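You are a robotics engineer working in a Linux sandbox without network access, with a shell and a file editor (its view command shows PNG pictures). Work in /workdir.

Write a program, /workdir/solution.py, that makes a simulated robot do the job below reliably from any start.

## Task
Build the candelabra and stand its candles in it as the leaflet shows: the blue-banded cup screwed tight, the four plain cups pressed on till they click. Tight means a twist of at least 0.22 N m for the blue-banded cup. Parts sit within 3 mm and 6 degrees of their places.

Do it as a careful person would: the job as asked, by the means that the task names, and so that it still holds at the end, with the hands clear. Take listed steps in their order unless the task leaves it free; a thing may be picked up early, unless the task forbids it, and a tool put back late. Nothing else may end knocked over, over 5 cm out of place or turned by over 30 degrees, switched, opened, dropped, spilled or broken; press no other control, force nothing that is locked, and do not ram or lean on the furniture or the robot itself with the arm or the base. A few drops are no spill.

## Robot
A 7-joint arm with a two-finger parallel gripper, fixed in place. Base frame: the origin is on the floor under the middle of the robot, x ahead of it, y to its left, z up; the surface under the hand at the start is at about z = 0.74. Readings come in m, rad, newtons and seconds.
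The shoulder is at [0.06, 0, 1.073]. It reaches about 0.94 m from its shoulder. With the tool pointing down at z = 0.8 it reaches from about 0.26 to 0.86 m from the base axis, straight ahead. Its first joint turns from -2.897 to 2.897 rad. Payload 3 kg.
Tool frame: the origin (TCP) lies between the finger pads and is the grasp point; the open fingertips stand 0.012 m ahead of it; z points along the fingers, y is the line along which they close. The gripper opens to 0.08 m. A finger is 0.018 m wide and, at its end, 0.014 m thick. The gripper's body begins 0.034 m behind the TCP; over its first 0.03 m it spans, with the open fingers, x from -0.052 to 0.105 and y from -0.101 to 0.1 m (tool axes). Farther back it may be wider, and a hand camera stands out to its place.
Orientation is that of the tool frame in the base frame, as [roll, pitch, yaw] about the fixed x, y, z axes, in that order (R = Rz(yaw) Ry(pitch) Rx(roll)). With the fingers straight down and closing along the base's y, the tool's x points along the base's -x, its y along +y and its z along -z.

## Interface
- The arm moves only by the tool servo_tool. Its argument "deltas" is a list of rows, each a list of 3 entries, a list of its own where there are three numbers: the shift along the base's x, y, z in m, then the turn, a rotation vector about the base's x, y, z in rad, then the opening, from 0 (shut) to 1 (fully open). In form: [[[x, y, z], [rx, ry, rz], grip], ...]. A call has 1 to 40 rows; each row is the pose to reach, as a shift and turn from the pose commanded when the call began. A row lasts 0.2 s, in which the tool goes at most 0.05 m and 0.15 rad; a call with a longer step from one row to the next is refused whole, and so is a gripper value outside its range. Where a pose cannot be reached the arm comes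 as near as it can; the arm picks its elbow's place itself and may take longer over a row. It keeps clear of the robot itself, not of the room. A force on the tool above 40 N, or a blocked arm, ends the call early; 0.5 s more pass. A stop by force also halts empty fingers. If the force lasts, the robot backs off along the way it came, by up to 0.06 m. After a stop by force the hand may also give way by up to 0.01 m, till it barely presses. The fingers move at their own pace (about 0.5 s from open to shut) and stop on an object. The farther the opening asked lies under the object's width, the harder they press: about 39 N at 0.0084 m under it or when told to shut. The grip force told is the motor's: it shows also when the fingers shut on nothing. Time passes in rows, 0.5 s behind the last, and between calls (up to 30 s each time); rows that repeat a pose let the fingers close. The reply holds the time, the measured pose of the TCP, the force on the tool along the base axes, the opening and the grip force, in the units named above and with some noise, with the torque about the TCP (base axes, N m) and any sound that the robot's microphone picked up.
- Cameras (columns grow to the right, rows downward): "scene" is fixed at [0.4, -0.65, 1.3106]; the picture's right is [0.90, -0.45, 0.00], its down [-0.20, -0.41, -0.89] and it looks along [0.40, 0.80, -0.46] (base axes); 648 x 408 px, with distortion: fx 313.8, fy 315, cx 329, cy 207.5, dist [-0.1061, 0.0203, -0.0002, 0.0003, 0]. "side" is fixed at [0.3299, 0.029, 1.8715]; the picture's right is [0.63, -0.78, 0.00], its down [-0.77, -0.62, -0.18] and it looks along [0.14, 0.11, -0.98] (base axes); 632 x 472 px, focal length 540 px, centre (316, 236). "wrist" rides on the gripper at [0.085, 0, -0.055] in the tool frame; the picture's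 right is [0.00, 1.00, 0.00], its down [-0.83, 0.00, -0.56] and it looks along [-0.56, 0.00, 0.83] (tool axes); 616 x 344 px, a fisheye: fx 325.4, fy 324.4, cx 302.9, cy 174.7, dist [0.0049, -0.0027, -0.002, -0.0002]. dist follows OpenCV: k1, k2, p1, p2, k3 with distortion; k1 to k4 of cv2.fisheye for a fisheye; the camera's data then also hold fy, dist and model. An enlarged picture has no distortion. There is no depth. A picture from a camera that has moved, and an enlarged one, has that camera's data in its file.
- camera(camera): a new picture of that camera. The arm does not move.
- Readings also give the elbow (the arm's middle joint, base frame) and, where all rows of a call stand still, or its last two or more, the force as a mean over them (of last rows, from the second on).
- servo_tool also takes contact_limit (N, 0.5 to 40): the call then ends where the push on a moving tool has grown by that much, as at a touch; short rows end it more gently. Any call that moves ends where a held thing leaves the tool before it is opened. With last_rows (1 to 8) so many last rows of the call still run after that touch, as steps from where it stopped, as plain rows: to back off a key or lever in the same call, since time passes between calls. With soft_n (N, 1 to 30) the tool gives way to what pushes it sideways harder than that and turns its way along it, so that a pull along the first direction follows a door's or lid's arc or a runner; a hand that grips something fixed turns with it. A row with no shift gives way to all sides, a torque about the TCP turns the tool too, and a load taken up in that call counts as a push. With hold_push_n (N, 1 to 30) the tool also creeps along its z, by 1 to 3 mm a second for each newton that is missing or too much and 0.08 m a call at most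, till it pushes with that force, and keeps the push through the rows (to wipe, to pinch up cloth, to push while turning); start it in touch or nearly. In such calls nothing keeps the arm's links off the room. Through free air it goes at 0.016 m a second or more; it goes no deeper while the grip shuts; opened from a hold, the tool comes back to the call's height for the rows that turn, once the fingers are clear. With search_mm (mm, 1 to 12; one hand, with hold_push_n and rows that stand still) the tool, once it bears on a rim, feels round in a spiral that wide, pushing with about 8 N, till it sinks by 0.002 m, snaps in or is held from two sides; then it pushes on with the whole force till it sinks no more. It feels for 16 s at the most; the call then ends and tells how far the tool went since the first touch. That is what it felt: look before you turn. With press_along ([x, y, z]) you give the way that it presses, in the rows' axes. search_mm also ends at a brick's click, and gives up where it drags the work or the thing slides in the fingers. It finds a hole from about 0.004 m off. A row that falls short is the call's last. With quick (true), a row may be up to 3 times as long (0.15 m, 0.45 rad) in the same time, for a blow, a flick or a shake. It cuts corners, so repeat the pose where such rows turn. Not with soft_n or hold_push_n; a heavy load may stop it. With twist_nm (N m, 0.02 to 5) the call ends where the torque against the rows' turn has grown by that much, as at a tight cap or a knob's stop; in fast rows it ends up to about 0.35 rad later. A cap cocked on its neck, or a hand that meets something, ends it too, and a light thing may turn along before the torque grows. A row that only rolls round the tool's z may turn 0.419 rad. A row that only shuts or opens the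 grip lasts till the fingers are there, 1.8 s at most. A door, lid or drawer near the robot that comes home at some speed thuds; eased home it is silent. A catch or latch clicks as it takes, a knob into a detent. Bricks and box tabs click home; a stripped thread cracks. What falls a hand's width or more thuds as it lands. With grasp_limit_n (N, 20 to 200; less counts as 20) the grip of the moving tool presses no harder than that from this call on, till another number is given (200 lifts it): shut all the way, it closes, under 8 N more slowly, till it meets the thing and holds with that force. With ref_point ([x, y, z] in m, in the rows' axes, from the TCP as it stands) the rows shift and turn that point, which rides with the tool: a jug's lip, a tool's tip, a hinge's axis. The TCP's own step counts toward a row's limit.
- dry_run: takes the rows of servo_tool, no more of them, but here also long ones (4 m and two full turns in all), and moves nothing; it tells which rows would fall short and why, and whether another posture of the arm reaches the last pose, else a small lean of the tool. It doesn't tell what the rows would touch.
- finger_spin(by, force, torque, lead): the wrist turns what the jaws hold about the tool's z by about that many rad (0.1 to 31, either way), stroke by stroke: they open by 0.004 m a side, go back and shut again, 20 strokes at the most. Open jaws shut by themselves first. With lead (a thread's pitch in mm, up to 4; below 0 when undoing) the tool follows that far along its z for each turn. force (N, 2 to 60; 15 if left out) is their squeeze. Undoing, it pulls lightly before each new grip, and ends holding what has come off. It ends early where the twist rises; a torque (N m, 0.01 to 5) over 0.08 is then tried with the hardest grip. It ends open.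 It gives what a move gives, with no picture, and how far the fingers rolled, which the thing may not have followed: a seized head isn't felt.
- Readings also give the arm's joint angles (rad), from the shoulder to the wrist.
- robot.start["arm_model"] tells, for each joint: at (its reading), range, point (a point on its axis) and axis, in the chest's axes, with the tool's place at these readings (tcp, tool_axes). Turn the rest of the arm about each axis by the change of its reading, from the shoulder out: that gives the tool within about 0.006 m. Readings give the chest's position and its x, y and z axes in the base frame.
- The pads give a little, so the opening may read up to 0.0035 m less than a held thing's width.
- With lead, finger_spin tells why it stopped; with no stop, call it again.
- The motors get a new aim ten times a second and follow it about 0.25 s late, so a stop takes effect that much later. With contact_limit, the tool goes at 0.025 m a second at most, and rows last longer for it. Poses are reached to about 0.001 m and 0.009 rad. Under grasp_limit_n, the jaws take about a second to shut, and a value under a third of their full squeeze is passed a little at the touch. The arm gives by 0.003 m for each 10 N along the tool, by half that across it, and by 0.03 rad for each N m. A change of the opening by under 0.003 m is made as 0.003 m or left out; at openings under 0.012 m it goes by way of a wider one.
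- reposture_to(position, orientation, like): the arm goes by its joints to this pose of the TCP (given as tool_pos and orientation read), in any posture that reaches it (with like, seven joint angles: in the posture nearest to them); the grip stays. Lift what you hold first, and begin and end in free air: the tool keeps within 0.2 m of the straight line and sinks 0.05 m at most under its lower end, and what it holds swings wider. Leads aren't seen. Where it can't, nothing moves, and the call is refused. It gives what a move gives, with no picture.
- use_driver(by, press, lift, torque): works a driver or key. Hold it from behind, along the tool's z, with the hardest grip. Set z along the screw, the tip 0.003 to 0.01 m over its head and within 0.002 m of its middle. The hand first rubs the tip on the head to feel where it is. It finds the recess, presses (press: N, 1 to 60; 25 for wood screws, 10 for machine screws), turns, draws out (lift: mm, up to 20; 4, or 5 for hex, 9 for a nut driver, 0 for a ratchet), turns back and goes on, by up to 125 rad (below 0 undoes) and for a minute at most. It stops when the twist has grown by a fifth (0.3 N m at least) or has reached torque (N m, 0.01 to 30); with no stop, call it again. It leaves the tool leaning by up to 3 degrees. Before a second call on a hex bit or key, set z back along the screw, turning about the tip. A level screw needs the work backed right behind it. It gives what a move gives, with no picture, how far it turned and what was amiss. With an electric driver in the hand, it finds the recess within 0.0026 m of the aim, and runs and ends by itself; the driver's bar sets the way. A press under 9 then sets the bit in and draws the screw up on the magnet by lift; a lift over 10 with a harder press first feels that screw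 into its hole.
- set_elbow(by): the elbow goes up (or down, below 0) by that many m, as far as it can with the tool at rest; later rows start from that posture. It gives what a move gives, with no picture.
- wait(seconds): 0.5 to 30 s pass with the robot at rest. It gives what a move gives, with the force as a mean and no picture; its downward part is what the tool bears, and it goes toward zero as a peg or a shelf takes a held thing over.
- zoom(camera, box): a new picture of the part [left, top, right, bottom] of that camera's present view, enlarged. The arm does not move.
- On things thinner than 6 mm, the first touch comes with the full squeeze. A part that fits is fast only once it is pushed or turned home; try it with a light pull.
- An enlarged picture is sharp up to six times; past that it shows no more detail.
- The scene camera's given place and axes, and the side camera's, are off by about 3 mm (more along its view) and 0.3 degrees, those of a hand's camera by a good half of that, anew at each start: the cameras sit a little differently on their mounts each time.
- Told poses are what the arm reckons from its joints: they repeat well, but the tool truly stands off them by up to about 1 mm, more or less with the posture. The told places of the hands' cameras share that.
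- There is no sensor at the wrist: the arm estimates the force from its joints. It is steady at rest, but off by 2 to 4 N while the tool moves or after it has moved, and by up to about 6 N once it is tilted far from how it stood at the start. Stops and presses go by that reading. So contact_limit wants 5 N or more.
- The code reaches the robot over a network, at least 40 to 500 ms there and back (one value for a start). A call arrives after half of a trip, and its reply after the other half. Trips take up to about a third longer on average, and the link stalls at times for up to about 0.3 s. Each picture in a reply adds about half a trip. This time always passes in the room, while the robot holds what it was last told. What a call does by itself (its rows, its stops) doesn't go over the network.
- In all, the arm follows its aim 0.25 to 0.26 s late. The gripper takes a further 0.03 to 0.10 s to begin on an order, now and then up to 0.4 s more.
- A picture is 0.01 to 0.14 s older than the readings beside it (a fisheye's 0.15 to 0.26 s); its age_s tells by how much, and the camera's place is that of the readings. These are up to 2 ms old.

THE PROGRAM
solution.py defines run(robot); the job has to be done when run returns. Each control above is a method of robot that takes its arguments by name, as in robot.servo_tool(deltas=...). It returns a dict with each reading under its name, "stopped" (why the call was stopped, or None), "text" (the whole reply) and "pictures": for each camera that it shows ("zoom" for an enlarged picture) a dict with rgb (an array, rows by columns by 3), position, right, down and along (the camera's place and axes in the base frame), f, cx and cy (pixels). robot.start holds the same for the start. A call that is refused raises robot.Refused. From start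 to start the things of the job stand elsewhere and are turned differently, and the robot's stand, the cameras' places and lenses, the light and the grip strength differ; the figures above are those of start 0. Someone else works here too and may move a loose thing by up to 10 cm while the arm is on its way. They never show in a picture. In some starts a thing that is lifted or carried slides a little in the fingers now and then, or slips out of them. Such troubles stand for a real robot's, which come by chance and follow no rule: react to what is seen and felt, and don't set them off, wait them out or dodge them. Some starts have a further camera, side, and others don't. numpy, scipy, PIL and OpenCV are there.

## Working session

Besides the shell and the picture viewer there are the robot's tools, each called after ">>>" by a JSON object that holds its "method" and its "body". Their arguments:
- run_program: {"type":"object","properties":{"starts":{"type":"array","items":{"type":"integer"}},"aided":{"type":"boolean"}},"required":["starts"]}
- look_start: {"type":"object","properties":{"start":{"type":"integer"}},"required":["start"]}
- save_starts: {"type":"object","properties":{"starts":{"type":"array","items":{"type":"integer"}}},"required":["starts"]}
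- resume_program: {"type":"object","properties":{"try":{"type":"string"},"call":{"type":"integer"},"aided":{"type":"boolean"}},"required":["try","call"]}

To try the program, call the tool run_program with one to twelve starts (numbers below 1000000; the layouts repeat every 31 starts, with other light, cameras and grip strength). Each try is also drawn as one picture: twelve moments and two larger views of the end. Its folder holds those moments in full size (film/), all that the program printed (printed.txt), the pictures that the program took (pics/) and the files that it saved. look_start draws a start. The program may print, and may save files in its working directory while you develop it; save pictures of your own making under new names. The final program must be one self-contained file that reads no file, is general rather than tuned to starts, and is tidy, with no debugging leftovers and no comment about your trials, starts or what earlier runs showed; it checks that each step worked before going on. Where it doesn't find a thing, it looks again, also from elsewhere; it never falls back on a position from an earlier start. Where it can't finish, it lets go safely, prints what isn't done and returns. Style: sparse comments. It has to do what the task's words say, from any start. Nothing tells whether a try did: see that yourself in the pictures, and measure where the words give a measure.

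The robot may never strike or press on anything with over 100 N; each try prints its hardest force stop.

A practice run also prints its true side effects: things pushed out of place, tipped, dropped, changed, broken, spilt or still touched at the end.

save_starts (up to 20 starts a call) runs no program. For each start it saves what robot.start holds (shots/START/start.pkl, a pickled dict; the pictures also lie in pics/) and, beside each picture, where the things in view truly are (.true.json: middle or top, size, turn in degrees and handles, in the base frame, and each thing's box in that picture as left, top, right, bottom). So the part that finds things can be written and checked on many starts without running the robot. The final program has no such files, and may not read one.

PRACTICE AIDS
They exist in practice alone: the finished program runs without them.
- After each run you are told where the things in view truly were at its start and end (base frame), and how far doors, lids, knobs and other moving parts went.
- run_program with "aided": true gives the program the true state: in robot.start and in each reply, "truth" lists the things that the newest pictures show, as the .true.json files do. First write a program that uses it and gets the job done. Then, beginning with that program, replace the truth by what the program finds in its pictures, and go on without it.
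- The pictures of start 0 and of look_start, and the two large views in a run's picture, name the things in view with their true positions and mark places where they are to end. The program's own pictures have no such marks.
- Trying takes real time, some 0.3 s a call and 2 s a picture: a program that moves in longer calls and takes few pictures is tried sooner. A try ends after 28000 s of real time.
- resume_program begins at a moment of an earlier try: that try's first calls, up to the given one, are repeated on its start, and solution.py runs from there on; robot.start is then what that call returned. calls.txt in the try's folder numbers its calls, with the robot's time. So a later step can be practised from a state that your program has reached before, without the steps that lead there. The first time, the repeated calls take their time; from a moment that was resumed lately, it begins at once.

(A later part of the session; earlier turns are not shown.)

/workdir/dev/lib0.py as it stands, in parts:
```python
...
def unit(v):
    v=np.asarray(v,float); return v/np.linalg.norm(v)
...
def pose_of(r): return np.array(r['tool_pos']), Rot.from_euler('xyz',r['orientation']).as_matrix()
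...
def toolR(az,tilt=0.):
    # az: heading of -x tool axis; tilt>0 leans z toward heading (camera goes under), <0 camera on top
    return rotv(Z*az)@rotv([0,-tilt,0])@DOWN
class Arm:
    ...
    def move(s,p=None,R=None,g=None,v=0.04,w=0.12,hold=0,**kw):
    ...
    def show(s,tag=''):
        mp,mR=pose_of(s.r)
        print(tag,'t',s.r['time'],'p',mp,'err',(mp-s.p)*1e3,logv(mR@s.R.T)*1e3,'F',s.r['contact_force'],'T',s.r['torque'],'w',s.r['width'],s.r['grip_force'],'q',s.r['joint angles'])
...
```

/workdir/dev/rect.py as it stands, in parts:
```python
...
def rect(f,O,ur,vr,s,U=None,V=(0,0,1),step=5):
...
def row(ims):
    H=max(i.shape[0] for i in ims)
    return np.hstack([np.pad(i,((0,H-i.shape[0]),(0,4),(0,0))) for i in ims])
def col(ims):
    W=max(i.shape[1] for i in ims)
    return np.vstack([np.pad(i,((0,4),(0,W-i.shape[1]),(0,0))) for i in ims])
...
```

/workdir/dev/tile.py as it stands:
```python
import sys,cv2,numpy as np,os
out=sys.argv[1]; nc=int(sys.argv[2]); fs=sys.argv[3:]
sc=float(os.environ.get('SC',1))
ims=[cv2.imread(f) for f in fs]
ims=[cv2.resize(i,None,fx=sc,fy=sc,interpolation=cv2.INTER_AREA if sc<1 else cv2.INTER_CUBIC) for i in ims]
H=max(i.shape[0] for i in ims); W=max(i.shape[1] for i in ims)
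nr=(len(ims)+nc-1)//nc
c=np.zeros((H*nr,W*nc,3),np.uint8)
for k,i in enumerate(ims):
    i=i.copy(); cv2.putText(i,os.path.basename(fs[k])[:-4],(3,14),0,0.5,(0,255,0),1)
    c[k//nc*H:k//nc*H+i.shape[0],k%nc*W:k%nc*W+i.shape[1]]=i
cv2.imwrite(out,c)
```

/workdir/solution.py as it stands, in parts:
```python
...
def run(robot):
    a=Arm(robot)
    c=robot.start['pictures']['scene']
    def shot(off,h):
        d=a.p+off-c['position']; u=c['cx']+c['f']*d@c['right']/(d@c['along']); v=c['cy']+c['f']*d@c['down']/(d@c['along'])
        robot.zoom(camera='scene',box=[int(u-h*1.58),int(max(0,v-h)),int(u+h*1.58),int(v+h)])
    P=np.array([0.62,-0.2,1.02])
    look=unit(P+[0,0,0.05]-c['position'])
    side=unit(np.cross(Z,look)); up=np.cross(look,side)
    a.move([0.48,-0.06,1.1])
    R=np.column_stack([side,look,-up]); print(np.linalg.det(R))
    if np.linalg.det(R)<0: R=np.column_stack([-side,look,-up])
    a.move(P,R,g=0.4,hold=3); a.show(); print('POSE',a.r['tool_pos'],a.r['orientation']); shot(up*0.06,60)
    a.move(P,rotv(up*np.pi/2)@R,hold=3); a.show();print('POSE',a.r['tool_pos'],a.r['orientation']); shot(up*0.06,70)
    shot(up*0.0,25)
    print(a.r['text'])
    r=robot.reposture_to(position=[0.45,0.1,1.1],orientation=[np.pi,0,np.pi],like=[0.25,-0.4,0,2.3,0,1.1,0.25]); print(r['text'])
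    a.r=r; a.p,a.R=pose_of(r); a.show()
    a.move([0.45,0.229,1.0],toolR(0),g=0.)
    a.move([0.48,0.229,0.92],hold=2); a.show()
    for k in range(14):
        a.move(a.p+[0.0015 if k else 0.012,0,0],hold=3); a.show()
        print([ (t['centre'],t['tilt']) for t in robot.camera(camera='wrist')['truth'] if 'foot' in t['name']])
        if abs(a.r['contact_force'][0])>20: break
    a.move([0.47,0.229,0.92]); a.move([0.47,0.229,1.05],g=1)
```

>>> {"method": "run_program", "body": {"starts": [0], "aided": true}}

```text
start 0: the program ran to its end; ended at 41 s after 39 calls; force stops 0; side effects: none; picture: runs/005_start0/film.png
truly, at the start (base frame, m): candelabra foot middle [0.506, 0.229, 0.834], turned 52.0 degrees; china stem middle [0.679, -0.179, 0.775], turned -27.0 degrees; brass collar middle [0.274, 0.164, 0.747], turned -10.0 degrees; four-armed branch middle [0.582, 0.012, 0.765], turned -48.0 degrees; china ball middle [0.428, 0.095, 0.756], turned 6.0 degrees; drip pan middle [0.175, 0.404, 0.765], turned -45.0 degrees; blue taper candle middle [0.793, 0.054, 0.796], turned -48.0 degrees; drip pan middle [0.237, 0.343, 0.765], turned -45.0 degrees; blue taper candle middle [0.828, 0.014, 0.796], turned -48.0 degrees; drip pan middle [0.298, 0.281, 0.765], turned -45.0 degrees; blue taper candle middle [0.863, -0.025, 0.796], turned -48.0 degrees; drip pan middle [0.261, 0.429, 0.765], turned -45.0 degrees; blue taper candle middle [0.722, 0.133, 0.796], turned -48.0 degrees; drip pan middle [0.323, 0.367, 0.765], turned -45.0 degrees; cream taper candle middle [0.757, 0.093, 0.796], turned -48.0 degrees; plain brass cup middle [0.383, 0.588, 0.754], turned 131.0 degrees
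truly, at the end (base frame, m): candelabra foot middle [0.507, 0.229, 0.834], turned 51.0 degrees; china stem middle [0.679, -0.179, 0.775], turned -27.0 degrees; brass collar middle [0.274, 0.164, 0.747], turned -10.0 degrees; four-armed branch middle [0.582, 0.012, 0.765], turned -48.0 degrees; china ball middle [0.428, 0.095, 0.756], turned 6.0 degrees; drip pan middle [0.175, 0.404, 0.765], turned -45.0 degrees; blue taper candle middle [0.793, 0.054, 0.796], turned -48.0 degrees; drip pan middle [0.237, 0.343, 0.765], turned -45.0 degrees; blue taper candle middle [0.828, 0.014, 0.796], turned -48.0 degrees; drip pan middle [0.298, 0.281, 0.765], turned -45.0 degrees; blue taper candle middle [0.863, -0.025, 0.796], turned -48.0 degrees; drip pan middle [0.261, 0.429, 0.765], turned -45.0 degrees; blue taper candle middle [0.722, 0.133, 0.796], turned -48.0 degrees; drip pan middle [0.323, 0.367, 0.765], turned -45.0 degrees; cream taper candle middle [0.757, 0.093, 0.796], turned -48.0 degrees; plain brass cup middle [0.383, 0.588, 0.754], turned 131.0 degrees
.2] [ 3.5929  0.9989 -0.5944] F [-5.4, 0.1, -2.4] T [-0.08, 0.15, -0.11] w 0.0 30.6 q [0.25, 0.072, 0.236, 2.423, -0.023, 0.649, 0.501]
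[([0.506, 0.229, 0.835], 0)]
 t 20.8 p [0.4945 0.2292 0.92  ] err [-2.   0.2  0. ] [ 3.5929  0.9989 -0.5944] F [-5.1, 0.9, -1.8] T [-0.15, 0.31, -0.13] w 0.0 30.4 q [0.248, 0.073, 0.234, 2.419, -0.023, 0.651, 0.499]
[([0.507, 0.229, 0.835], 1)]
 t 22.4 p [0.4956 0.2288 0.9204] err [-2.4 -0.2  0.4] [3.5919 1.0029 1.5909] F [-4.6, 1.0, -1.3] T [-0.18, 0.35, -0.07] w 0.0 30.2 q [0.248, 0.075, 0.234, 2.416, -0.023, 0.653, 0.497]
[([0.508, 0.229, 0.835], 1)]
 t 24.2 p [0.4973 0.2288 0.9198] err [-2.2 -0.2 -0.2] [3.5919 1.0029 1.5909] F [-5.2, 0.6, -1.8] T [-0.17, 0.24, -0.12] w 0.0 30.2 q [0.248, 0.08, 0.232, 2.41, -0.024, 0.653, 0.497]
[([0.508, 0.229, 0.836], 1)]
 t 25.9 p [0.4986 0.2285 0.9202] err [-2.4 -0.5  0.2] [3.5919 1.0029 1.5909] F [-5.6, 0.7, -1.2] T [-0.2, 0.15, -0.17] w 0.0 30.4 q [0.246, 0.082, 0.232, 2.407, -0.026, 0.654, 0.497]
[([0.509, 0.229, 0.836], 2)]
 t 27.6 p [0.5005 0.2291 0.9204] err [-2.   0.1  0.4] [3.5919 1.0029 1.5909] F [-4.9, 0.7, -0.6] T [-0.12, 0.15, -0.1] w 0.0 30.0 q [0.246, 0.086, 0.232, 2.4, -0.028, 0.658, 0.497]
[([0.51, 0.229, 0.837], 2)]
 t 29.3 p [0.5017 0.2289 0.9195] err [-2.3 -0.1 -0.5] [3.5919 1.0029 1.5909] F [-4.5, -0.4, -0.6] T [-0.02, 0.34, -0.07] w 0.0 30.6 q [0.246, 0.091, 0.23, 2.396, -0.028, 0.656, 0.496]
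[([0.511, 0.229, 0.837], 3)]
 t 31.0 p [0.5034 0.2287 0.9198] err [-2.1 -0.3 -0.2] [3.5919 1.0029 1.5909] F [-5.2, -1.0, -0.8] T [0.07, 0.22, -0.11] w 0.0 29.9 q [0.244, 0.094, 0.229, 2.393, -0.03, 0.658, 0.496]
[([0.512, 0.229, 0.838], 3)]
 t 32.7 p [0.5046 0.2286 0.9203] err [-2.4 -0.4  0.3] [3.5919 1.0029 1.5909] F [-5.0, -0.8, -1.0] T [0.06, 0.22, -0.02] w 0.0 30.7 q [0.244, 0.096, 0.229, 2.389, -0.03, 0.66, 0.494]
[([0.513, 0.229, 0.838], 4)]
 t 34.4 p [0.5063 0.229  0.9203] err [-2.2  0.   0.3] [3.5919 1.0029 1.5909] F [-4.8, -1.2, -0.8] T [0.08, 0.22, -0.04] w 0.0 29.8 q [0.244, 0.099, 0.229, 2.382, -0.031, 0.661, 0.494]
[([0.514, 0.229, 0.839], 4)]
 t 36.1 p [0.5077 0.2288 0.9205] err [-2.3 -0.2  0.5] [3.5919 1.0029 1.5909] F [-5.3, -0.4, -0.6] T [0.03, 0.15, -0.05] w 0.0 30.5 q [0.243, 0.101, 0.227, 2.379, -0.031, 0.663, 0.494]
[([0.515, 0.229, 0.839], 5)]
 t 37.8 p [0.5092 0.2285 0.9199] err [-2.3 -0.5 -0.1] [3.5919 1.0029 1.5909] F [-5.5, -0.2, -0.9] T [0.01, 0.22, -0.07] w 0.0 30.2 q [0.243, 0.106, 0.227, 2.374, -0.033, 0.663, 0.492]
[([0.516, 0.229, 0.84], 5)]
```

```bash
cd /workdir; cut -c1-200 runs/005_start0/printed.txt; ls runs/005_start0/pics | grep zoom
```

```text
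1.0000000000000002
 t 3.5 p [ 0.6198 -0.1995  1.0202] err [-0.2  0.5  0.2] [ 3.7729 -1.8466 -0.8734] F [-1.6, -1.4, 0.3] T [0.02, -0.12, 0.15] w 0.0319 0.1 q [-0.222, 0.246, -0.003, 1.888, -0.473, 1.161, 0.456]
POSE [0.6198, -0.1995, 1.0202] [-2.698, 0.0, 2.686]
 t 7.8 p [ 0.6199 -0.1999  1.0201] err [-0.1  0.1  0.1] [ 4.9372 -0.8152 -1.1705] F [-0.4, 1.0, -2.1] T [-0.35, 0.11, 0.0] w 0.0319 0.0 q [-0.326, 0.25, 0.11, 1.885, -0.499, 1.171, -1.098]
POSE [0.6199, -0.1999, 1.0201] [3.14, -0.443, -2.026]
time: 7.8
tool_pos: [0.6199, -0.1999, 1.0201]
orientation: [3.14, -0.443, -2.026]
contact_force: [-0.4, 1.0, -2.1]
mean force: [-0.42, 0.93, -2.16]
torque: [-0.35, 0.11, 0.0]
width: 0.0319
grip_force: 0.0
joint angles: [-0.326, 0.25, 0.11, 1.885, -0.499, 1.171, -1.098]
elbow: [0.212, -0.0419, 1.3591]
joints allow a turn about the tool's z of: [3.142, -2.618]
chest position: [0.0002, -0.0001, 1.073]
chest axes: [[1.0, 0.0, 0.0], [0.0, 1.0, 0.0], [0.0, 0.0, 1.0]]
time: 10.9
tool_pos: [0.4504, 0.1003, 1.1001]
orientation: [-3.136, -0.002, 3.14]
contact_force: [1.8, 0.5, -1.3]
torque: [-0.11, 0.22, -0.12]
width: 0.0319
grip_force: 0.0
joint angles: [0.187, -0.466, 0.059, 2.466, 0.024, 1.143, 0.23]
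elbow: [-0.0078, -0.0079, 1.392]
chest position: [0.0002, -0.0001, 1.073]
chest axes: [[1.0, 0.0, 0.0], [0.0, 1.0, 0.0], [0.0, 0.0, 1.0]]
 t 10.9 p [0.4504 0.1003 1.1001] err [0. 0. 0.] [0. 0. 0.] F [1.8, 0.5, -1.3] T [-0.11, 0.22, -0.12] w 0.0319 0.0 q [0.187, -0.466, 0.059, 2.466, 0.024, 1.143, 0.23]
 t 14.2 p [0.4791 0.2285 0.9197] err [-0.9 -0.5 -0.3] [ 3.5921 -2.0011 -0.5891] F [1.7, -0.7, -3.8] T [0.06, 0.08, -0.03] w 0.0 30.6 q [0.255, 0.037, 0.243, 2.468, -0.01, 0.635, 0.506]
 t 15.7 p [0.4911 0.2287 0.9196] err [-0.9 -0.3 -0.4] [ 3.5921 -2.0011 -0.5891] F [0.0, 0.8, -3.6] T [-0.14, -0.01, -0.1] w 0.0 29.5 q [0.25, 0.065, 0.236, 2.433, -0.021, 0.642, 0.503]
[([0.506, 0.229, 0.834], 0)]
 t 17.4 p [0.4926 0.2289 0.9196] err [-0.9 -0.1 -0.4] [ 3.5921 -2.0011 -0.5891] F [-0.6, 0.4, -3.5] T [-0.06, 0.05, -0.12] w 0.0 29.7 q [0.25, 0.068, 0.236, 2.426, -0.023, 0.646, 0.503]
[([0.506, 0.229, 0.834], 0)]
 t 19.1 p [0.4933 0.2289 0.9198] err [-1.7 -0.1 -0.2] [ 3.5929  0.9989 -0.5944] F [-5.4, 0.1, -2.4] T [-0.08, 0.15, -0.11] w 0.0 30.6 q [0.25, 0.072, 0.236, 2.423, -0.023, 0.649, 0.501]
[([0.506, 0.229, 0.835], 0)]
 t 20.8 p [0.4945 0.2292 0.92  ] err [-2.   0.2  0. ] [ 3.5929  0.9989 -0.5944] F [-5.1, 0.9, -1.8] T [-0.15, 0.31, -0.13] w 0.0 30.4 q [0.248, 0.073, 0.234, 2.419, -0.023, 0.651, 0.499]
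[([0.507, 0.229, 0.835], 1)]
 t 22.4 p [0.4956 0.2288 0.9204] err [-2.4 -0.2  0.4] [3.5919 1.0029 1.5909] F [-4.6, 1.0, -1.3] T [-0.18, 0.35, -0.07] w 0.0 30.2 q [0.248, 0.075, 0.234, 2.416, -0.023, 0.653, 0.497]
[([0.508, 0.229, 0.835], 1)]
 t 24.2 p [0.4973 0.2288 0.9198] err [-2.2 -0.2 -0.2] [3.5919 1.0029 1.5909] F [-5.2, 0.6, -1.8] T [-0.17, 0.24, -0.12] w 0.0 30.2 q [0.248, 0.08, 0.232, 2.41, -0.024, 0.653, 0.497]
[([0.508, 0.229, 0.836], 1)]
 t 25.9 p [0.4986 0.2285 0.9202] err [-2.4 -0.5  0.2] [3.5919 1.0029 1.5909] F [-5.6, 0.7, -1.2] T [-0.2, 0.15, -0.17] w 0.0 30.4 q [0.246, 0.082, 0.232, 2.407, -0.026, 0.654, 0.497]
[([0.509, 0.229, 0.836], 2)]
 t 27.6 p [0.5005 0.2291 0.9204] err [-2.   0.1  0.4] [3.5919 1.0029 1.5909] F [-4.9, 0.7, -0.6] T [-0.12, 0.15, -0.1] w 0.0 30.0 q [0.246, 0.086, 0.232, 2.4, -0.028, 0.658, 0.497]
[([0.51, 0.229, 0.837], 2)]
 t 29.3 p [0.5017 0.2289 0.9195] err [-2.3 -0.1 -0.5] [3.5919 1.0029 1.5909] F [-4.5, -0.4, -0.6] T [-0.02, 0.34, -0.07] w 0.0 30.6 q [0.246, 0.091, 0.23, 2.396, -0.028, 0.656, 0.496]
[([0.511, 0.229, 0.837], 3)]
 t 31.0 p [0.5034 0.2287 0.9198] err [-2.1 -0.3 -0.2] [3.5919 1.0029 1.5909] F [-5.2, -1.0, -0.8] T [0.07, 0.22, -0.11] w 0.0 29.9 q [0.244, 0.094, 0.229, 2.393, -0.03, 0.658, 0.496]
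[([0.512, 0.229, 0.838], 3)]
 t 32.7 p [0.5046 0.2286 0.9203] err [-2.4 -0.4  0.3] [3.5919 1.0029 1.5909] F [-5.0, -0.8, -1.0] T [0.06, 0.22, -0.02] w 0.0 30.7 q [0.244, 0.096, 0.229, 2.389, -0.03, 0.66, 0.494]
[([0.513, 0.229, 0.838], 4)]
 t 34.4 p [0.5063 0.229  0.9203] err [-2.2  0.   0.3] [3.5919 1.0029 1.5909] F [-4.8, -1.2, -0.8] T [0.08, 0.22, -0.04] w 0.0 29.8 q [0.244, 0.099, 0.229, 2.382, -0.031, 0.661, 0.494]
[([0.514, 0.229, 0.839], 4)]
 t 36.1 p [0.5077 0.2288 0.9205] err [-2.3 -0.2  0.5] [3.5919 1.0029 1.5909] F [-5.3, -0.4, -0.6] T [0.03, 0.15, -0.05] w 0.0 30.5 q [0.243, 0.101, 0.227, 2.379, -0.031, 0.663, 0.494]
[([0.515, 0.229, 0.839], 5)]
 t 37.8 p [0.5092 0.2285 0.9199] err [-2.3 -0.5 -0.1] [3.5919 1.0029 1.5909] F [-5.5, -0.2, -0.9] T [0.01, 0.22, -0.07] w 0.0 30.2 q [0.243, 0.106, 0.227, 2.374, -0.033, 0.663, 0.492]
[([0.516, 0.229, 0.84], 5)]
003_zoom.json
003_zoom.png
006_zoom.json
006_zoom.png
007_zoom.json
007_zoom.png
```

```bash
cd /workdir; cat > dev/hand.py <<'EOF'
import sys; sys.path.insert(0,'dev')
from rect import *
from scipy.spatial.transform import Rotation as Rot
P='runs/005_start0/pics/'
R1=Rot.from_euler('xyz',[-2.698, 0.0, 2.686]).as_matrix(); p1=[0.6198, -0.1995, 1.0202]
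R2=Rot.from_euler('xyz',[3.14, -0.443, -2.026]).as_matrix(); p2=[0.6199, -0.1999, 1.0201]
cv2.imwrite('dev/t.png',row([rect(P+'003_zoom',p1,(-70,130),(-20,160),3.5,U=R1[:,0],V=-R1[:,2],step=10),
 col([rect(P+'006_zoom',p2,(-120,120),(-20,170),2,U=R2[:,1],V=-R2[:,2],step=10),rect(P+'007_zoom',p2,(-45,45),(-16,40),5,U=R2[:,1],V=-R2[:,2],step=5)])]))
EOF
python3 dev/hand.py
```

```text
(no output)
```

View /workdir/dev/t.png

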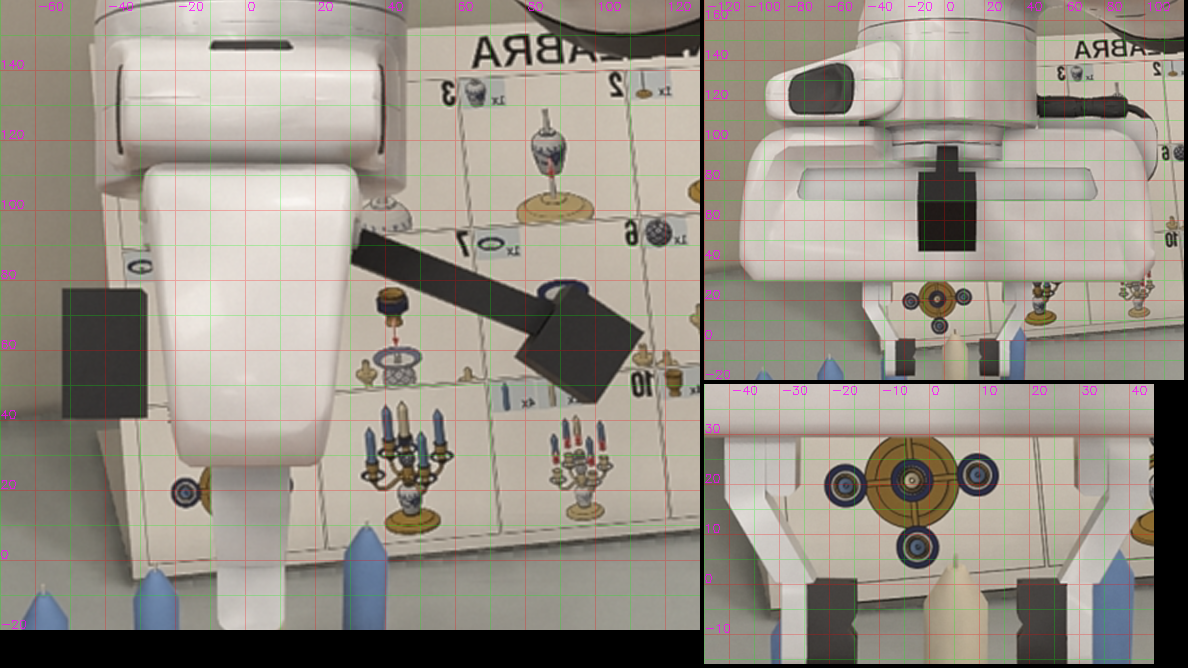

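```bash
cd /workdir
cat > dev/k0.py <<'EOF'
class Chain:
    def __init__(self, start):
        m = start['arm_model']
        chest = np.array(start['chest position'])
        self.at = np.array(m['at']); self.axis = np.array([unit(a) for a in m['axis']])
        self.point = np.array(m['point']) + chest
        self.low, self.high = np.array(m['range']).T
        self.p0, self.R0 = pose_of(start)
        self.K = np.array([np.cross(np.eye(3), a) for a in self.axis])
    def forward(self, q):
        q = np.atleast_2d(q); n = len(q)
        R = np.tile(np.eye(3), (n, 1, 1)); t = np.zeros((n, 3))
        pts = np.empty((n, 7, 3)); axes = np.empty((n, 7, 3))
        for i in range(7):
            pts[:, i] = R @ self.point[i] + t; axes[:, i] = R @ self.axis[i]
            d = (q[:, i] - self.at[i])[:, None, None]; K = self.K[i]
            R = R @ (np.eye(3) + np.sin(d) * K + (1 - np.cos(d)) * (K @ K))
            t = pts[:, i] - R @ self.point[i]
        return R @ self.p0 + t, R @ self.R0, pts, axes
    def solve(self, p, R, q=None, steps=60, pull=0.25):
        p = np.atleast_2d(p); R = R.reshape(-1, 3, 3)
        if q is None:
            phi = np.arctan2(p[:, 1], p[:, 0] - 0.06)
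            az = np.arctan2(-R[:, 0, 1], R[:, 1, 1])
            mid = (self.low[6] + self.high[6]) / 2
            q = np.tile([0, 0.1, 0, 2.0, 0, 1.0, 0.], (len(p), 1)); q[:, 0] = phi
            q[:, 6] = mid + (phi - az - mid + np.pi) % (2 * np.pi) - np.pi
        q = np.array(np.broadcast_to(q, (len(p), 7)))
        for k in range(steps + 1):
            fp, fR, pts, axes = self.forward(q)
            e = np.hstack([p - fp, 0.25 * Rot.from_matrix(R @ fR.transpose(0, 2, 1)).as_rotvec()])
            if k == steps: break
            J = np.concatenate([np.cross(axes, fp[:, None] - pts), 0.25 * axes], 2)
            Ji = J @ np.linalg.inv(J.transpose(0, 2, 1) @ J + 1e-4 * np.eye(6))
            want = np.clip(self.low + 0.4 - q, 0, None) - np.clip(q - self.high + 0.4, 0, None)
            want = 2 * want; want[:, 2] -= 0.5 * q[:, 2]
            want *= pull * (k < steps - 6)
            dq = want + (Ji @ (e - (want[:, None] @ J)[:, 0])[..., None])[..., 0]
            dq /= np.maximum(1, np.abs(dq).max(1, keepdims=True) / 0.25)
            q = np.clip(q + dq, self.low + 0.02, self.high - 0.02)
        slack = np.minimum(q - self.low, self.high - q).min(1)
        return q, np.where(np.linalg.norm(e, axis=1) < 1e-3, slack, -1)
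def repost(a,p,R):
    q,s=a.ch.solve(np.array(p,float),R); 
    r=a.robot.reposture_to(position=list(map(float,p)),orientation=Rot.from_matrix(R).as_euler('xyz').tolist(),like=q[0].tolist())
    a.r=r; a.p,a.R=np.array(p,float),R; print('like',q[0],s); a.show('rp')
def tru(a,name):
    return [t for t in a.robot.camera(camera='wrist')['truth'] if name in t['name']]
def st(a,name): print('   TRUTH',[(t['name'][:9],t['centre'],t['tilt'],t['yaw']) for t in tru(a,name)])
EOF
cat dev/lib0.py dev/k0.py > solution.py; cat >> solution.py <<'EOF'
def run(robot):
    a=Arm(robot); a.ch=Chain(robot.start)
    F=np.array([0.506,0.229,0.74])
    def tilted(name,X,h,az1,az2,th,top,open_):
        R=toolR(az1,-th); G=np.array([X[0],X[1],0.74+h]); p=G-R[:,2]*0.003
        repost(a,[p[0],p[1],1.08],R); a.move(p+[0,0,0.08],g=open_); a.move(p,hold=1,contact_limit=8); a.show('at')
        a.move(g=0.,hold=3); a.show('shut'); st(a,name)
        a.move(p+[0,0,0.08],hold=2); a.show('lift'); st(a,name); robot.zoom(camera='wrist',box=[170,120,440,344])
        a.move([p[0],p[1],1.08]); R=toolR(az2,-th); p=F+[0,0,0.189+0.01+h]-R[:,2]*0.003
        repost(a,[p[0],p[1],1.08],R); a.move(p,hold=2); st(a,name); robot.zoom(camera='wrist',box=[170,120,440,344])
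        for k in range(12):
            d=min(0.02,a.p[2]+R[2,2]*0.003-(0.74+top))
            if d<1e-4: break
            a.move(a.p-[0,0,d],contact_limit=8,hold=2); a.show('down')
            if a.r['stopped']: break
        st(a,name); st(a,'foot'); robot.zoom(camera='wrist',box=[170,120,440,344])
        a.move(g=open_,hold=2); print(a.r['text'].replace('\n',';')); st(a,name)
        a.move(a.p-R[:,2]*0.06); a.move([a.p[0],a.p[1],1.08])
    tilted('stem',[0.679,-0.179],0.046,-0.28+np.pi,0.47+np.pi/2,0.68,0.026+0.046,1.)
    tilted('collar',[0.274,0.164],0.013,0.65+np.pi/2,0.47+np.pi/2,0.68,0.096+0.013,0.6)
EOF
```

```text
(no output)
```

>>> {"method": "run_program", "body": {"starts": [0], "aided": true}}

```text
start 0: the program ran to its end; ended at 57 s after 44 calls; force stops 0; side effects: none; picture: runs/006_start0/film.png
truly, at the start (base frame, m): candelabra foot middle [0.506, 0.229, 0.834], turned 52.0 degrees; china stem middle [0.679, -0.179, 0.775], turned -27.0 degrees; brass collar middle [0.274, 0.164, 0.747], turned -10.0 degrees; four-armed branch middle [0.582, 0.012, 0.765], turned -48.0 degrees; china ball middle [0.428, 0.095, 0.756], turned 6.0 degrees; drip pan middle [0.175, 0.404, 0.765], turned -45.0 degrees; blue taper candle middle [0.793, 0.054, 0.796], turned -48.0 degrees; drip pan middle [0.237, 0.343, 0.765], turned -45.0 degrees; blue taper candle middle [0.828, 0.014, 0.796], turned -48.0 degrees; drip pan middle [0.298, 0.281, 0.765], turned -45.0 degrees; blue taper candle middle [0.863, -0.025, 0.796], turned -48.0 degrees; drip pan middle [0.261, 0.429, 0.765], turned -45.0 degrees; blue taper candle middle [0.722, 0.133, 0.796], turned -48.0 degrees; drip pan middle [0.323, 0.367, 0.765], turned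 -45.0 degrees; cream taper candle middle [0.757, 0.093, 0.796], turned -48.0 degrees; plain brass cup middle [0.383, 0.588, 0.754], turned 131.0 degrees
truly, at the end (base frame, m): candelabra foot middle [0.506, 0.229, 0.834], turned 52.0 degrees; china stem middle [0.699, -0.153, 0.764], turned -43.0 degrees; brass collar middle [0.275, 0.163, 0.747], turned -16.0 degrees; four-armed branch middle [0.582, 0.012, 0.765], turned -48.0 degrees; china ball middle [0.428, 0.095, 0.756], turned 6.0 degrees; drip pan middle [0.175, 0.404, 0.765], turned -45.0 degrees; blue taper candle middle [0.793, 0.054, 0.796], turned -48.0 degrees; drip pan middle [0.237, 0.343, 0.765], turned -45.0 degrees; blue taper candle middle [0.828, 0.014, 0.796], turned -48.0 degrees; drip pan middle [0.298, 0.281, 0.765], turned -45.0 degrees; blue taper candle middle [0.863, -0.025, 0.796], turned -48.0 degrees; drip pan middle [0.261, 0.429, 0.765], turned -45.0 degrees; blue taper candle middle [0.722, 0.133, 0.796], turned -48.0 degrees; drip pan middle [0.323, 0.367, 0.765], turned -45.0 degrees; cream taper candle middle [0.757, 0.093, 0.796], turned -48.0 degrees; plain brass cup middle [0.383, 0.588, 0.754], turned 131.0 degrees
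.7 ; joint angles: [0.93, -0.066, 0.009, 2.927, -1.002, 0.799, -0.382] ; elbow: [0.096, 0.0501, 1.3939] ; joints allow a turn about the tool's z of: [2.443, -3.142] ; chest position: [0.0001, -0.0002, 1.073] ; chest axes: [[1.0, 0.0, 0.0], [0.0, 1.0, 0.0001], [0.0, -0.0001, 1.0]] ; stopped in row 4: the held thing left the tool; the commanded pose is now the measured one
lift t 43.6 p [0.2724 0.1652 0.8353] err [0. 0. 0.] [0. 0. 0.] F [1.2, -0.4, -0.6] T [-0.07, 0.19, 0.01] w 0.0 30.7 q [0.93, -0.066, 0.009, 2.927, -1.002, 0.799, -0.382]
   TRUTH [('brass col', [0.275, 0.163, 0.747], 0, -16.0)]
like [ 0.699  -0.0564  0.0034  2.1623 -0.6873  1.2959 -1.0553] [0.8746]
rp t 48.2 p [0.5055 0.2303 1.0797] err [ 0.3543 -0.3818 -0.3   ] [ 3.2364  0.2513 -0.2041] F [0.3, -0.5, -0.9] T [-0.16, 0.03, 0.15] w 0.0 30.4 q [0.689, -0.059, 0.01, 2.166, -0.689, 1.29, -1.056]
   TRUTH [('brass col', [0.275, 0.163, 0.747], 0, -16.0)]
STOP stopped in row 1: the force on the tool changed by as much as was asked; the commanded pose now lies on the row's line, as far along as the tool got | time: 52.0 ; tool_pos: [0.505, 0.2302, 0.9435] ; orientation: [-3.141, -0.677, -1.102] ; contact_force: [0.0, -0.5, 1.1] ; torque: [-0.24, 0.05, -0.03] ; width: 0.0 ; grip_force: 30.1 ; joint angles: [0.663, 0.145, 0.009, 2.271, -0.791, 1.049, -0.848] ; elbow: [0.16, 0.0791, 1.3739] ; joints allow a turn about the tool's z of: [2.967, -2.793] ; chest position: [0.0002, -0.0001, 1.073] ; chest axes: [[1.0, 0.0, 0.0], [0.0, 1.0, 0.0], [0.0, 0.0, 1.0]] ; stopped in row 1: the force on the tool changed by as much as was asked; the commanded pose now lies on the row's line, as far along as the tool got
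down t 52.0 p [0.505  0.2302 0.9435] err [0. 0. 0.] [0. 0. 0.] F [0.0, -0.5, 1.1] T [-0.24, 0.05, -0.03] w 0.0 30.1 q [0.663, 0.145, 0.009, 2.271, -0.791, 1.049, -0.848]
   TRUTH [('brass col', [0.275, 0.163, 0.747], 0, -16.0)]
   TRUTH [('candelabr', [0.506, 0.229, 0.834], 0, 52.0)]
time: 54.3;tool_pos: [0.5051, 0.2302, 0.9435];orientation: [-3.141, -0.677, -1.102];contact_force: [0.4, -0.3, 0.0];mean force: [0.36, -0.33, 0.04];torque: [-0.23, 0.04, -0.03];width: 0.0484;grip_force: 0.0;joint angles: [0.663, 0.145, 0.009, 2.271, -0.791, 1.047, -0.848];elbow: [0.16, 0.0791, 1.3739];joints allow a turn about the tool's z of: [2.967, -2.793];chest position: [0.0002, -0.0001, 1.073];chest axes: [[1.0, 0.0, 0.0], [0.0, 1.0, 0.0], [0.0, 0.0, 1.0]]
   TRUTH [('brass col', [0.275, 0.163, 0.747], 0, -16.0)]
```

```bash
cd /workdir; cut -c1-150 runs/006_start0/printed.txt | sed 's/ q \[.*//'; grep -o "STOP.\{0,200\}" runs/006_start0/printed.txt | head; P=runs/006_start0/pics; SC=0.7 python3 dev/tile.py dev/t.png 3 $P/*zoom.png
```

```text
like [-0.2814  0.068  -0.      2.2395 -0.0028  0.1551 -3.1397] [0.508]
rp t 4.9 p [ 0.6775 -0.1784  1.0802] err [0.3129 0.0787 0.2   ] [ 0.3581 -3.2252  0.0033] F [1.5, -2.4, -1.0] T [0.19, 0.17, 0.02] w 0.08 0.1
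at t 10.9 p [ 0.6765 -0.1787  0.7888] err [-0.6871 -0.2213  0.4673] [ 0.9114 -1.3045 -1.9979] F [2.7, -1.1, -1.0] T [-0.06, 0.13, 0.08] w 0.08 0.0
shut t 12.7 p [ 0.677  -0.1787  0.7877] err [-0.1871 -0.2213 -0.6327] [ 0.9114 -1.3045 -1.9979] F [3.2, -0.4, -1.7] T [-0.11, 0.26, 0.06] w 0.0521 39.
   TRUTH [('china ste', [0.679, -0.179, 0.775], 0, -27.0)]
STOP stopped in row 4: the held thing left the tool; the commanded pose is now the measured one | time: 14.1 ; tool_pos: [0.6768, -0.1789, 0.8683] ; o
lift t 14.1 p [ 0.6768 -0.1789  0.8683] err [0. 0. 0.] [0. 0. 0.] F [0.0, -2.0, -2.5] T [0.21, -0.21, 0.02] w 0.0003 0.1
   TRUTH [('china ste', [0.715, -0.161, 0.768], 80, -42.0)]
like [ 0.699  -0.0564  0.0034  2.1623 -0.6873  1.2959 -1.0553] [0.8746]
rp t 20.1 p [0.5048 0.2306 1.0799] err [-0.3457 -0.0818 -0.1   ] [2.8838 0.947  0.1683] F [0.2, -0.8, -1.8] T [-0.3, 0.02, 0.0] w 0.0 26.9
   TRUTH [('china ste', [0.699, -0.153, 0.764], 78, -43.0)]
down t 24.1 p [0.5053 0.2308 0.9677] err [0.1543 0.1182 0.3673] [2.8833 0.9484 1.1683] F [0.2, -0.4, -1.5] T [-0.15, -0.16, -0.05] w 0.0 27.1
down t 25.9 p [0.5048 0.2304 0.9474] err [-0.3457 -0.2818  0.0673] [2.8833 0.9484 1.1683] F [-0.1, -0.2, -0.1] T [-0.09, 0.16, 0.07] w 0.0 27.2
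STOP stopped in row 1: the force on the tool changed by as much as was asked; the commanded pose now lies on the row's line, as far along as the tool 
down t 27.1 p [0.5045 0.2303 0.9436] err [0. 0. 0.] [0. 0. 0.] F [-1.5, -0.5, 0.6] T [-0.06, 0.06, 0.08] w 0.0 26.5
   TRUTH [('china ste', [0.699, -0.153, 0.764], 78, -43.0)]
   TRUTH [('candelabr', [0.506, 0.229, 0.834], 0, 52.0)]
time: 29.6;tool_pos: [0.5046, 0.2303, 0.9437];orientation: [-3.141, -0.677, -1.1];contact_force: [-1.0, -0.6, -0.3];mean force: [-1.03, -0.56, -0.32];
   TRUTH [('china ste', [0.699, -0.153, 0.764], 78, -43.0)]
like [ 1.1048 -0.7849 -0.007   2.7786 -0.6067  1.5025 -0.9653] [0.2583]
rp t 34.2 p [0.2725 0.1653 1.0798] err [-0.3584 -0.2017 -0.2   ] [-1.5458  0.3781  1.7943] F [-1.0, 1.7, 0.5] T [-0.18, 0.0, -0.01] w 0.08 0.1
at t 40.4 p [0.2727 0.1655 0.755 ] err [-0.1584 -0.0017 -0.3327] [-1.5454  0.3797 -0.2057] F [-5.0, 2.1, 18.8] T [0.24, -0.28, 0.41] w 0.048 0.0
shut t 42.0 p [0.2727 0.1655 0.755 ] err [-0.1584 -0.0017 -0.3327] [-1.5454  0.3797 -0.2057] F [0.1, 0.8, -0.1] T [-0.23, 0.23, 0.05] w 0.0313 38.8 q 
   TRUTH [('brass col', [0.275, 0.164, 0.747], 0, -10.0)]
STOP stopped in row 4: the held thing left the tool; the commanded pose is now the measured one | time: 43.6 ; tool_pos: [0.2724, 0.1652, 0.8353] ; or
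lift t 43.6 p [0.2724 0.1652 0.8353] err [0. 0. 0.] [0. 0. 0.] F [1.2, -0.4, -0.6] T [-0.07, 0.19, 0.01] w 0.0 30.7
   TRUTH [('brass col', [0.275, 0.163, 0.747], 0, -16.0)]
like [ 0.699  -0.0564  0.0034  2.1623 -0.6873  1.2959 -1.0553] [0.8746]
rp t 48.2 p [0.5055 0.2303 1.0797] err [ 0.3543 -0.3818 -0.3   ] [ 3.2364  0.2513 -0.2041] F [0.3, -0.5, -0.9] T [-0.16, 0.03, 0.15] w 0.0 30.4
   TRUTH [('brass col', [0.275, 0.163, 0.747], 0, -16.0)]
STOP stopped in row 1: the force on the tool changed by as much as was asked; the commanded pose now lies on the row's line, as far along as the tool 
down t 52.0 p [0.505  0.2302 0.9435] err [0. 0. 0.] [0. 0. 0.] F [0.0, -0.5, 1.1] T [-0.24, 0.05, -0.03] w 0.0 30.1
   TRUTH [('brass col', [0.275, 0.163, 0.747], 0, -16.0)]
   TRUTH [('candelabr', [0.506, 0.229, 0.834], 0, 52.0)]
time: 54.3;tool_pos: [0.5051, 0.2302, 0.9435];orientation: [-3.141, -0.677, -1.102];contact_force: [0.4, -0.3, 0.0];mean force: [0.36, -0.33, 0.04];to
   TRUTH [('brass col', [0.275, 0.163, 0.747], 0, -16.0)]
STOP stopped in row 4: the held thing left the tool; the commanded pose is now the measured one | time: 14.1 ; tool_pos: [0.6768, -0.1789, 0.8683] ; orientation: [-3.138, -0.681, -0.285] ; contact_force: 
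STOP stopped in row 1: the force on the tool changed by as much as was asked; the commanded pose now lies on the row's line, as far along as the tool got | time: 27.1 ; tool_pos: [0.5045, 0.2303, 0.9436] 
STOP stopped in row 4: the held thing left the tool; the commanded pose is now the measured one | time: 43.6 ; tool_pos: [0.2724, 0.1652, 0.8353] ; orientation: [3.138, -0.682, -0.916] ; contact_force: [1
STOP stopped in row 1: the force on the tool changed by as much as was asked; the commanded pose now lies on the row's line, as far along as the tool got | time: 52.0 ; tool_pos: [0.505, 0.2302, 0.9435] ;
```

```bash
cd /workdir; ls runs/006_start0/film; cat runs/006_start0/calls.txt | head -12; python3 -c "
import cv2;print(cv2.imread('runs/006_start0/film/'+__import__('os').listdir('runs/006_start0/film')[0]).shape)"
cat > dev/exp.py <<'EOF'
def run(robot):
    a=Arm(robot); a.ch=Chain(robot.start)
    c=robot.start['pictures']['scene']
    def shot(X,h):
        d=np.array(X)-c['position']; u=c['cx']+c['f']*d@c['right']/(d@c['along']); v=c['cy']+c['f']*d@c['down']/(d@c['along'])
        robot.zoom(camera='scene',box=[int(u-h*1.58),int(max(0,v-h)),int(u+h*1.58),int(v+h)])
    X=[0.679,-0.179]
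    for th,h in ((0.,0.046),(0.68,0.041)):
        R=toolR(-0.28+np.pi,-th); G=np.array([X[0],X[1],0.74+h]); p=G-R[:,2]*0.002
        repost(a,[p[0],p[1],0.95],R); a.move(p+[0,0,0.08],g=1); a.move(p,hold=1); a.show('at')
        a.move(g=0.,hold=3); a.show('shut'); st(a,'stem'); robot.zoom(camera='wrist',box=[170,120,440,344]); shot(G,30)
        for k in range(4):
            a.move(a.p+[0,0,0.003],hold=2); a.show('lift'); st(a,'stem')
        shot(G,30)
        a.move(p,v=0.004); a.move(g=1,hold=1); st(a,'stem'); a.move(p+[0,0,0.08])
EOF
cat dev/lib0.py dev/k0.py dev/exp.py > solution.py
```

```text
00_0s.png
01_7s.png
02_13s.png
03_13s.png
04_20s.png
05_26s.png
06_32s.png
07_40s.png
08_46s.png
09_46s.png
10_52s.png
11_57s.png
1 4.9 s reposture_to
2 6.8 s servo_tool
3 10.9 s servo_tool
4 12.7 s servo_tool
5 12.9 s camera
6 14.1 s servo_tool
7 14.2 s camera
8 14.5 s zoom
9 16.4 s servo_tool
10 20.1 s reposture_to
11 21.8 s servo_tool
12 21.9 s camera
(400, 640, 3)
```

>>> {"method": "run_program", "body": {"starts": [0], "aided": true}}

```text
start 0: the program ran to its end; ended at 38 s after 40 calls; force stops 0; side effects: none; picture: runs/007_start0/film.png
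truly, at the start (base frame, m): candelabra foot middle [0.506, 0.229, 0.834], turned 52.0 degrees; china stem middle [0.679, -0.179, 0.775], turned -27.0 degrees; brass collar middle [0.274, 0.164, 0.747], turned -10.0 degrees; four-armed branch middle [0.582, 0.012, 0.765], turned -48.0 degrees; china ball middle [0.428, 0.095, 0.756], turned 6.0 degrees; drip pan middle [0.175, 0.404, 0.765], turned -45.0 degrees; blue taper candle middle [0.793, 0.054, 0.796], turned -48.0 degrees; drip pan middle [0.237, 0.343, 0.765], turned -45.0 degrees; blue taper candle middle [0.828, 0.014, 0.796], turned -48.0 degrees; drip pan middle [0.298, 0.281, 0.765], turned -45.0 degrees; blue taper candle middle [0.863, -0.025, 0.796], turned -48.0 degrees; drip pan middle [0.261, 0.429, 0.765], turned -45.0 degrees; blue taper candle middle [0.722, 0.133, 0.796], turned -48.0 degrees; drip pan middle [0.323, 0.367, 0.765], turned -45.0 degrees; cream taper candle middle [0.757, 0.093, 0.796], turned -48.0 degrees; plain brass cup middle [0.383, 0.588, 0.754], turned 131.0 degrees
truly, at the end (base frame, m): candelabra foot middle [0.506, 0.229, 0.834], turned 52.0 degrees; china stem middle [0.68, -0.179, 0.775], turned -27.0 degrees; brass collar middle [0.274, 0.164, 0.747], turned -10.0 degrees; four-armed branch middle [0.582, 0.012, 0.765], turned -48.0 degrees; china ball middle [0.428, 0.095, 0.756], turned 6.0 degrees; drip pan middle [0.175, 0.404, 0.765], turned -45.0 degrees; blue taper candle middle [0.793, 0.054, 0.796], turned -48.0 degrees; drip pan middle [0.237, 0.343, 0.765], turned -45.0 degrees; blue taper candle middle [0.828, 0.014, 0.796], turned -48.0 degrees; drip pan middle [0.298, 0.281, 0.765], turned -45.0 degrees; blue taper candle middle [0.863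, -0.025, 0.796], turned -48.0 degrees; drip pan middle [0.261, 0.429, 0.765], turned -45.0 degrees; blue taper candle middle [0.722, 0.133, 0.796], turned -48.0 degrees; drip pan middle [0.323, 0.367, 0.765], turned -45.0 degrees; cream taper candle middle [0.757, 0.093, 0.796], turned -48.0 degrees; plain brass cup middle [0.383, 0.588, 0.754], turned 131.0 degrees

   TRUTH [('china ste', [0.679, -0.179, 0.781], 0, -27.0)]
lift t 14.1 p [ 0.6788 -0.1789  0.7972] err [-0.2  0.1  0.2] [ 1.53   -0.4424 -3.    ] F [1.3, 1.2, -4.5] T [-0.14, 0.29, -0.19] w 0.0521 38.8 q [-0.311, 0.682, 0.03, 1.829, -0.03, 0.63, -3.122]
   TRUTH [('china ste', [0.679, -0.179, 0.784], 0, -27.0)]
lift t 15.6 p [ 0.6789 -0.1789  0.8003] err [-0.1  0.1  0.3] [ 1.53   -0.4424 -3.    ] F [0.7, 1.6, -5.1] T [-0.17, 0.13, -0.13] w 0.0521 39.0 q [-0.311, 0.677, 0.03, 1.831, -0.03, 0.634, -3.122]
   TRUTH [('china ste', [0.679, -0.179, 0.787], 0, -27.0)]
   TRUTH [('china ste', [0.679, -0.179, 0.775], 0, -27.0)]
like [-0.2784  0.3264 -0.0029  2.287  -0.001  -0.1508 -3.1407] [0.4252]
rp t 22.4 p [ 0.6776 -0.1785  0.9502] err [-0.1914  0.1525  0.2   ] [-1.8535  3.6589 -5.2548] F [2.8, -0.6, -1.2] T [0.01, 0.06, -0.09] w 0.08 0.0 q [-0.269, 0.326, -0.028, 2.285, -0.084, -0.147, -3.063]
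at t 24.9 p [ 0.6779 -0.1789  0.7823] err [ 0.1086 -0.2475 -0.2551] [-0.9136  1.3039 -2.0008] F [0.3, -0.4, -1.4] T [-0.05, -0.1, 0.01] w 0.08 0.1 q [-0.251, 0.764, -0.042, 2.15, -0.045, -0.452, -3.082]
shut t 26.5 p [ 0.6775 -0.1785  0.7828] err [-0.2914  0.1525  0.2449] [-0.9136  1.3039 -2.0008] F [0.5, 0.1, -0.5] T [-0.08, 0.04, -0.08] w 0.0524 38.7 q [-0.25, 0.764, -0.042, 2.152, -0.045, -0.454, -3.082]
   TRUTH [('china ste', [0.679, -0.179, 0.775], 0, -27.0)]
lift t 28.5 p [ 0.6774 -0.1788  0.7853] err [-0.3914 -0.1475 -0.2551] [-0.9136  1.3039 -2.0008] F [0.3, 0.7, -1.4] T [-0.13, 0.04, -0.14] w 0.0524 39.0 q [-0.25, 0.756, -0.042, 2.155, -0.047, -0.45, -3.081]
   TRUTH [('china ste', [0.679, -0.179, 0.778], 0, -27.0)]
lift t 30.0 p [ 0.6778 -0.1787  0.7885] err [ 0.0086 -0.0475 -0.0551] [-0.9136  1.3039 -2.0008] F [0.1, 0.0, -2.6] T [-0.01, -0.08, 0.03] w 0.0524 38.9 q [-0.25, 0.747, -0.044, 2.161, -0.049, -0.445, -3.079]
   TRUTH [('china ste', [0.679, -0.179, 0.781], 0, -27.0)]
lift t 31.5 p [ 0.6778 -0.1788  0.7913] err [ 0.0086 -0.1475 -0.2551] [-0.9136  1.3039 -2.0008] F [1.4, -0.1, -2.8] T [0.04, -0.04, -0.07] w 0.0524 39.0 q [-0.25, 0.74, -0.044, 2.162, -0.051, -0.442, -3.079]
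   TRUTH [('china ste', [0.68, -0.179, 0.783], 0, -27.0)]
lift t 33.0 p [ 0.6783 -0.1787  0.7947] err [ 0.5086 -0.0475  0.1449] [-0.9136  1.3039 -2.0008] F [1.3, -0.2, -3.7] T [-0.06, -0.05, -0.15] w 0.0524 38.9 q [-0.248, 0.731, -0.045, 2.168, -0.051, -0.436, -3.077]
   TRUTH [('china ste', [0.68, -0.179, 0.787], 0, -27.0)]
   TRUTH [('china ste', [0.68, -0.179, 0.775], 0, -27.0)]
```

```bash
cd /workdir; cut -c1-150 runs/007_start0/printed.txt | sed 's/ q \[.*//;s/err.*F/F/'; P=runs/007_start0/pics; SC=0.7 python3 dev/tile.py dev/t.png 3 $P/*zoom.png
```

```text
like [-0.2809  0.4152 -0.      1.8198 -0.0017  0.9076 -3.1413] [0.5065]
rp t 4.8 p [ 0.679  -0.1788  0.9503] F [1.6, -2.1, -1.7] T [0.23, 0.22, -0.13] w 0.08 0.1
at t 7.5 p [ 0.6788 -0.179   0.7878] F [0.2, 1.6, -2.9] T [-0.21, 0.14, -0.16] w 0.08 0.1
shut t 9.1 p [ 0.6787 -0.179   0.7877] F [0.2, 1.7, -2.8] T [-0.21, 0.15, -0.15] w 0.0521 39.2
   TRUTH [('china ste', [0.679, -0.179, 0.775], 0, -27.0)]
lift t 11.1 p [ 0.6787 -0.179   0.7901] F [0.2, 1.3, -4.1] T [-0.26, 0.09, -0.18] w 0.0521 39.5
   TRUTH [('china ste', [0.679, -0.179, 0.777], 0, -27.0)]
lift t 12.6 p [ 0.6786 -0.1787  0.7936] F [1.0, 1.1, -4.0] T [-0.13, 0.28, -0.15] w 0.0521 39.3
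   TRUTH [('china ste', [0.679, -0.179, 0.781], 0, -27.0)]
lift t 14.1 p [ 0.6788 -0.1789  0.7972] F [1.3, 1.2, -4.5] T [-0.14, 0.29, -0.19] w 0.0521 38.8
   TRUTH [('china ste', [0.679, -0.179, 0.784], 0, -27.0)]
lift t 15.6 p [ 0.6789 -0.1789  0.8003] F [0.7, 1.6, -5.1] T [-0.17, 0.13, -0.13] w 0.0521 39.0
   TRUTH [('china ste', [0.679, -0.179, 0.787], 0, -27.0)]
   TRUTH [('china ste', [0.679, -0.179, 0.775], 0, -27.0)]
like [-0.2784  0.3264 -0.0029  2.287  -0.001  -0.1508 -3.1407] [0.4252]
rp t 22.4 p [ 0.6776 -0.1785  0.9502] F [2.8, -0.6, -1.2] T [0.01, 0.06, -0.09] w 0.08 0.0
at t 24.9 p [ 0.6779 -0.1789  0.7823] F [0.3, -0.4, -1.4] T [-0.05, -0.1, 0.01] w 0.08 0.1
shut t 26.5 p [ 0.6775 -0.1785  0.7828] F [0.5, 0.1, -0.5] T [-0.08, 0.04, -0.08] w 0.0524 38.
   TRUTH [('china ste', [0.679, -0.179, 0.775], 0, -27.0)]
lift t 28.5 p [ 0.6774 -0.1788  0.7853] F [0.3, 0.7, -1.4] T [-0.13, 0.04, -0.14] w 0.0524 39.
   TRUTH [('china ste', [0.679, -0.179, 0.778], 0, -27.0)]
lift t 30.0 p [ 0.6778 -0.1787  0.7885] F [0.1, 0.0, -2.6] T [-0.01, -0.08, 0.03] w 0.0524 38.
   TRUTH [('china ste', [0.679, -0.179, 0.781], 0, -27.0)]
lift t 31.5 p [ 0.6778 -0.1788  0.7913] F [1.4, -0.1, -2.8] T [0.04, -0.04, -0.07] w 0.0524 39
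   TRUTH [('china ste', [0.68, -0.179, 0.783], 0, -27.0)]
lift t 33.0 p [ 0.6783 -0.1787  0.7947] F [1.3, -0.2, -3.7] T [-0.06, -0.05, -0.15] w 0.0524 3
   TRUTH [('china ste', [0.68, -0.179, 0.787], 0, -27.0)]
   TRUTH [('china ste', [0.68, -0.179, 0.775], 0, -27.0)]
```

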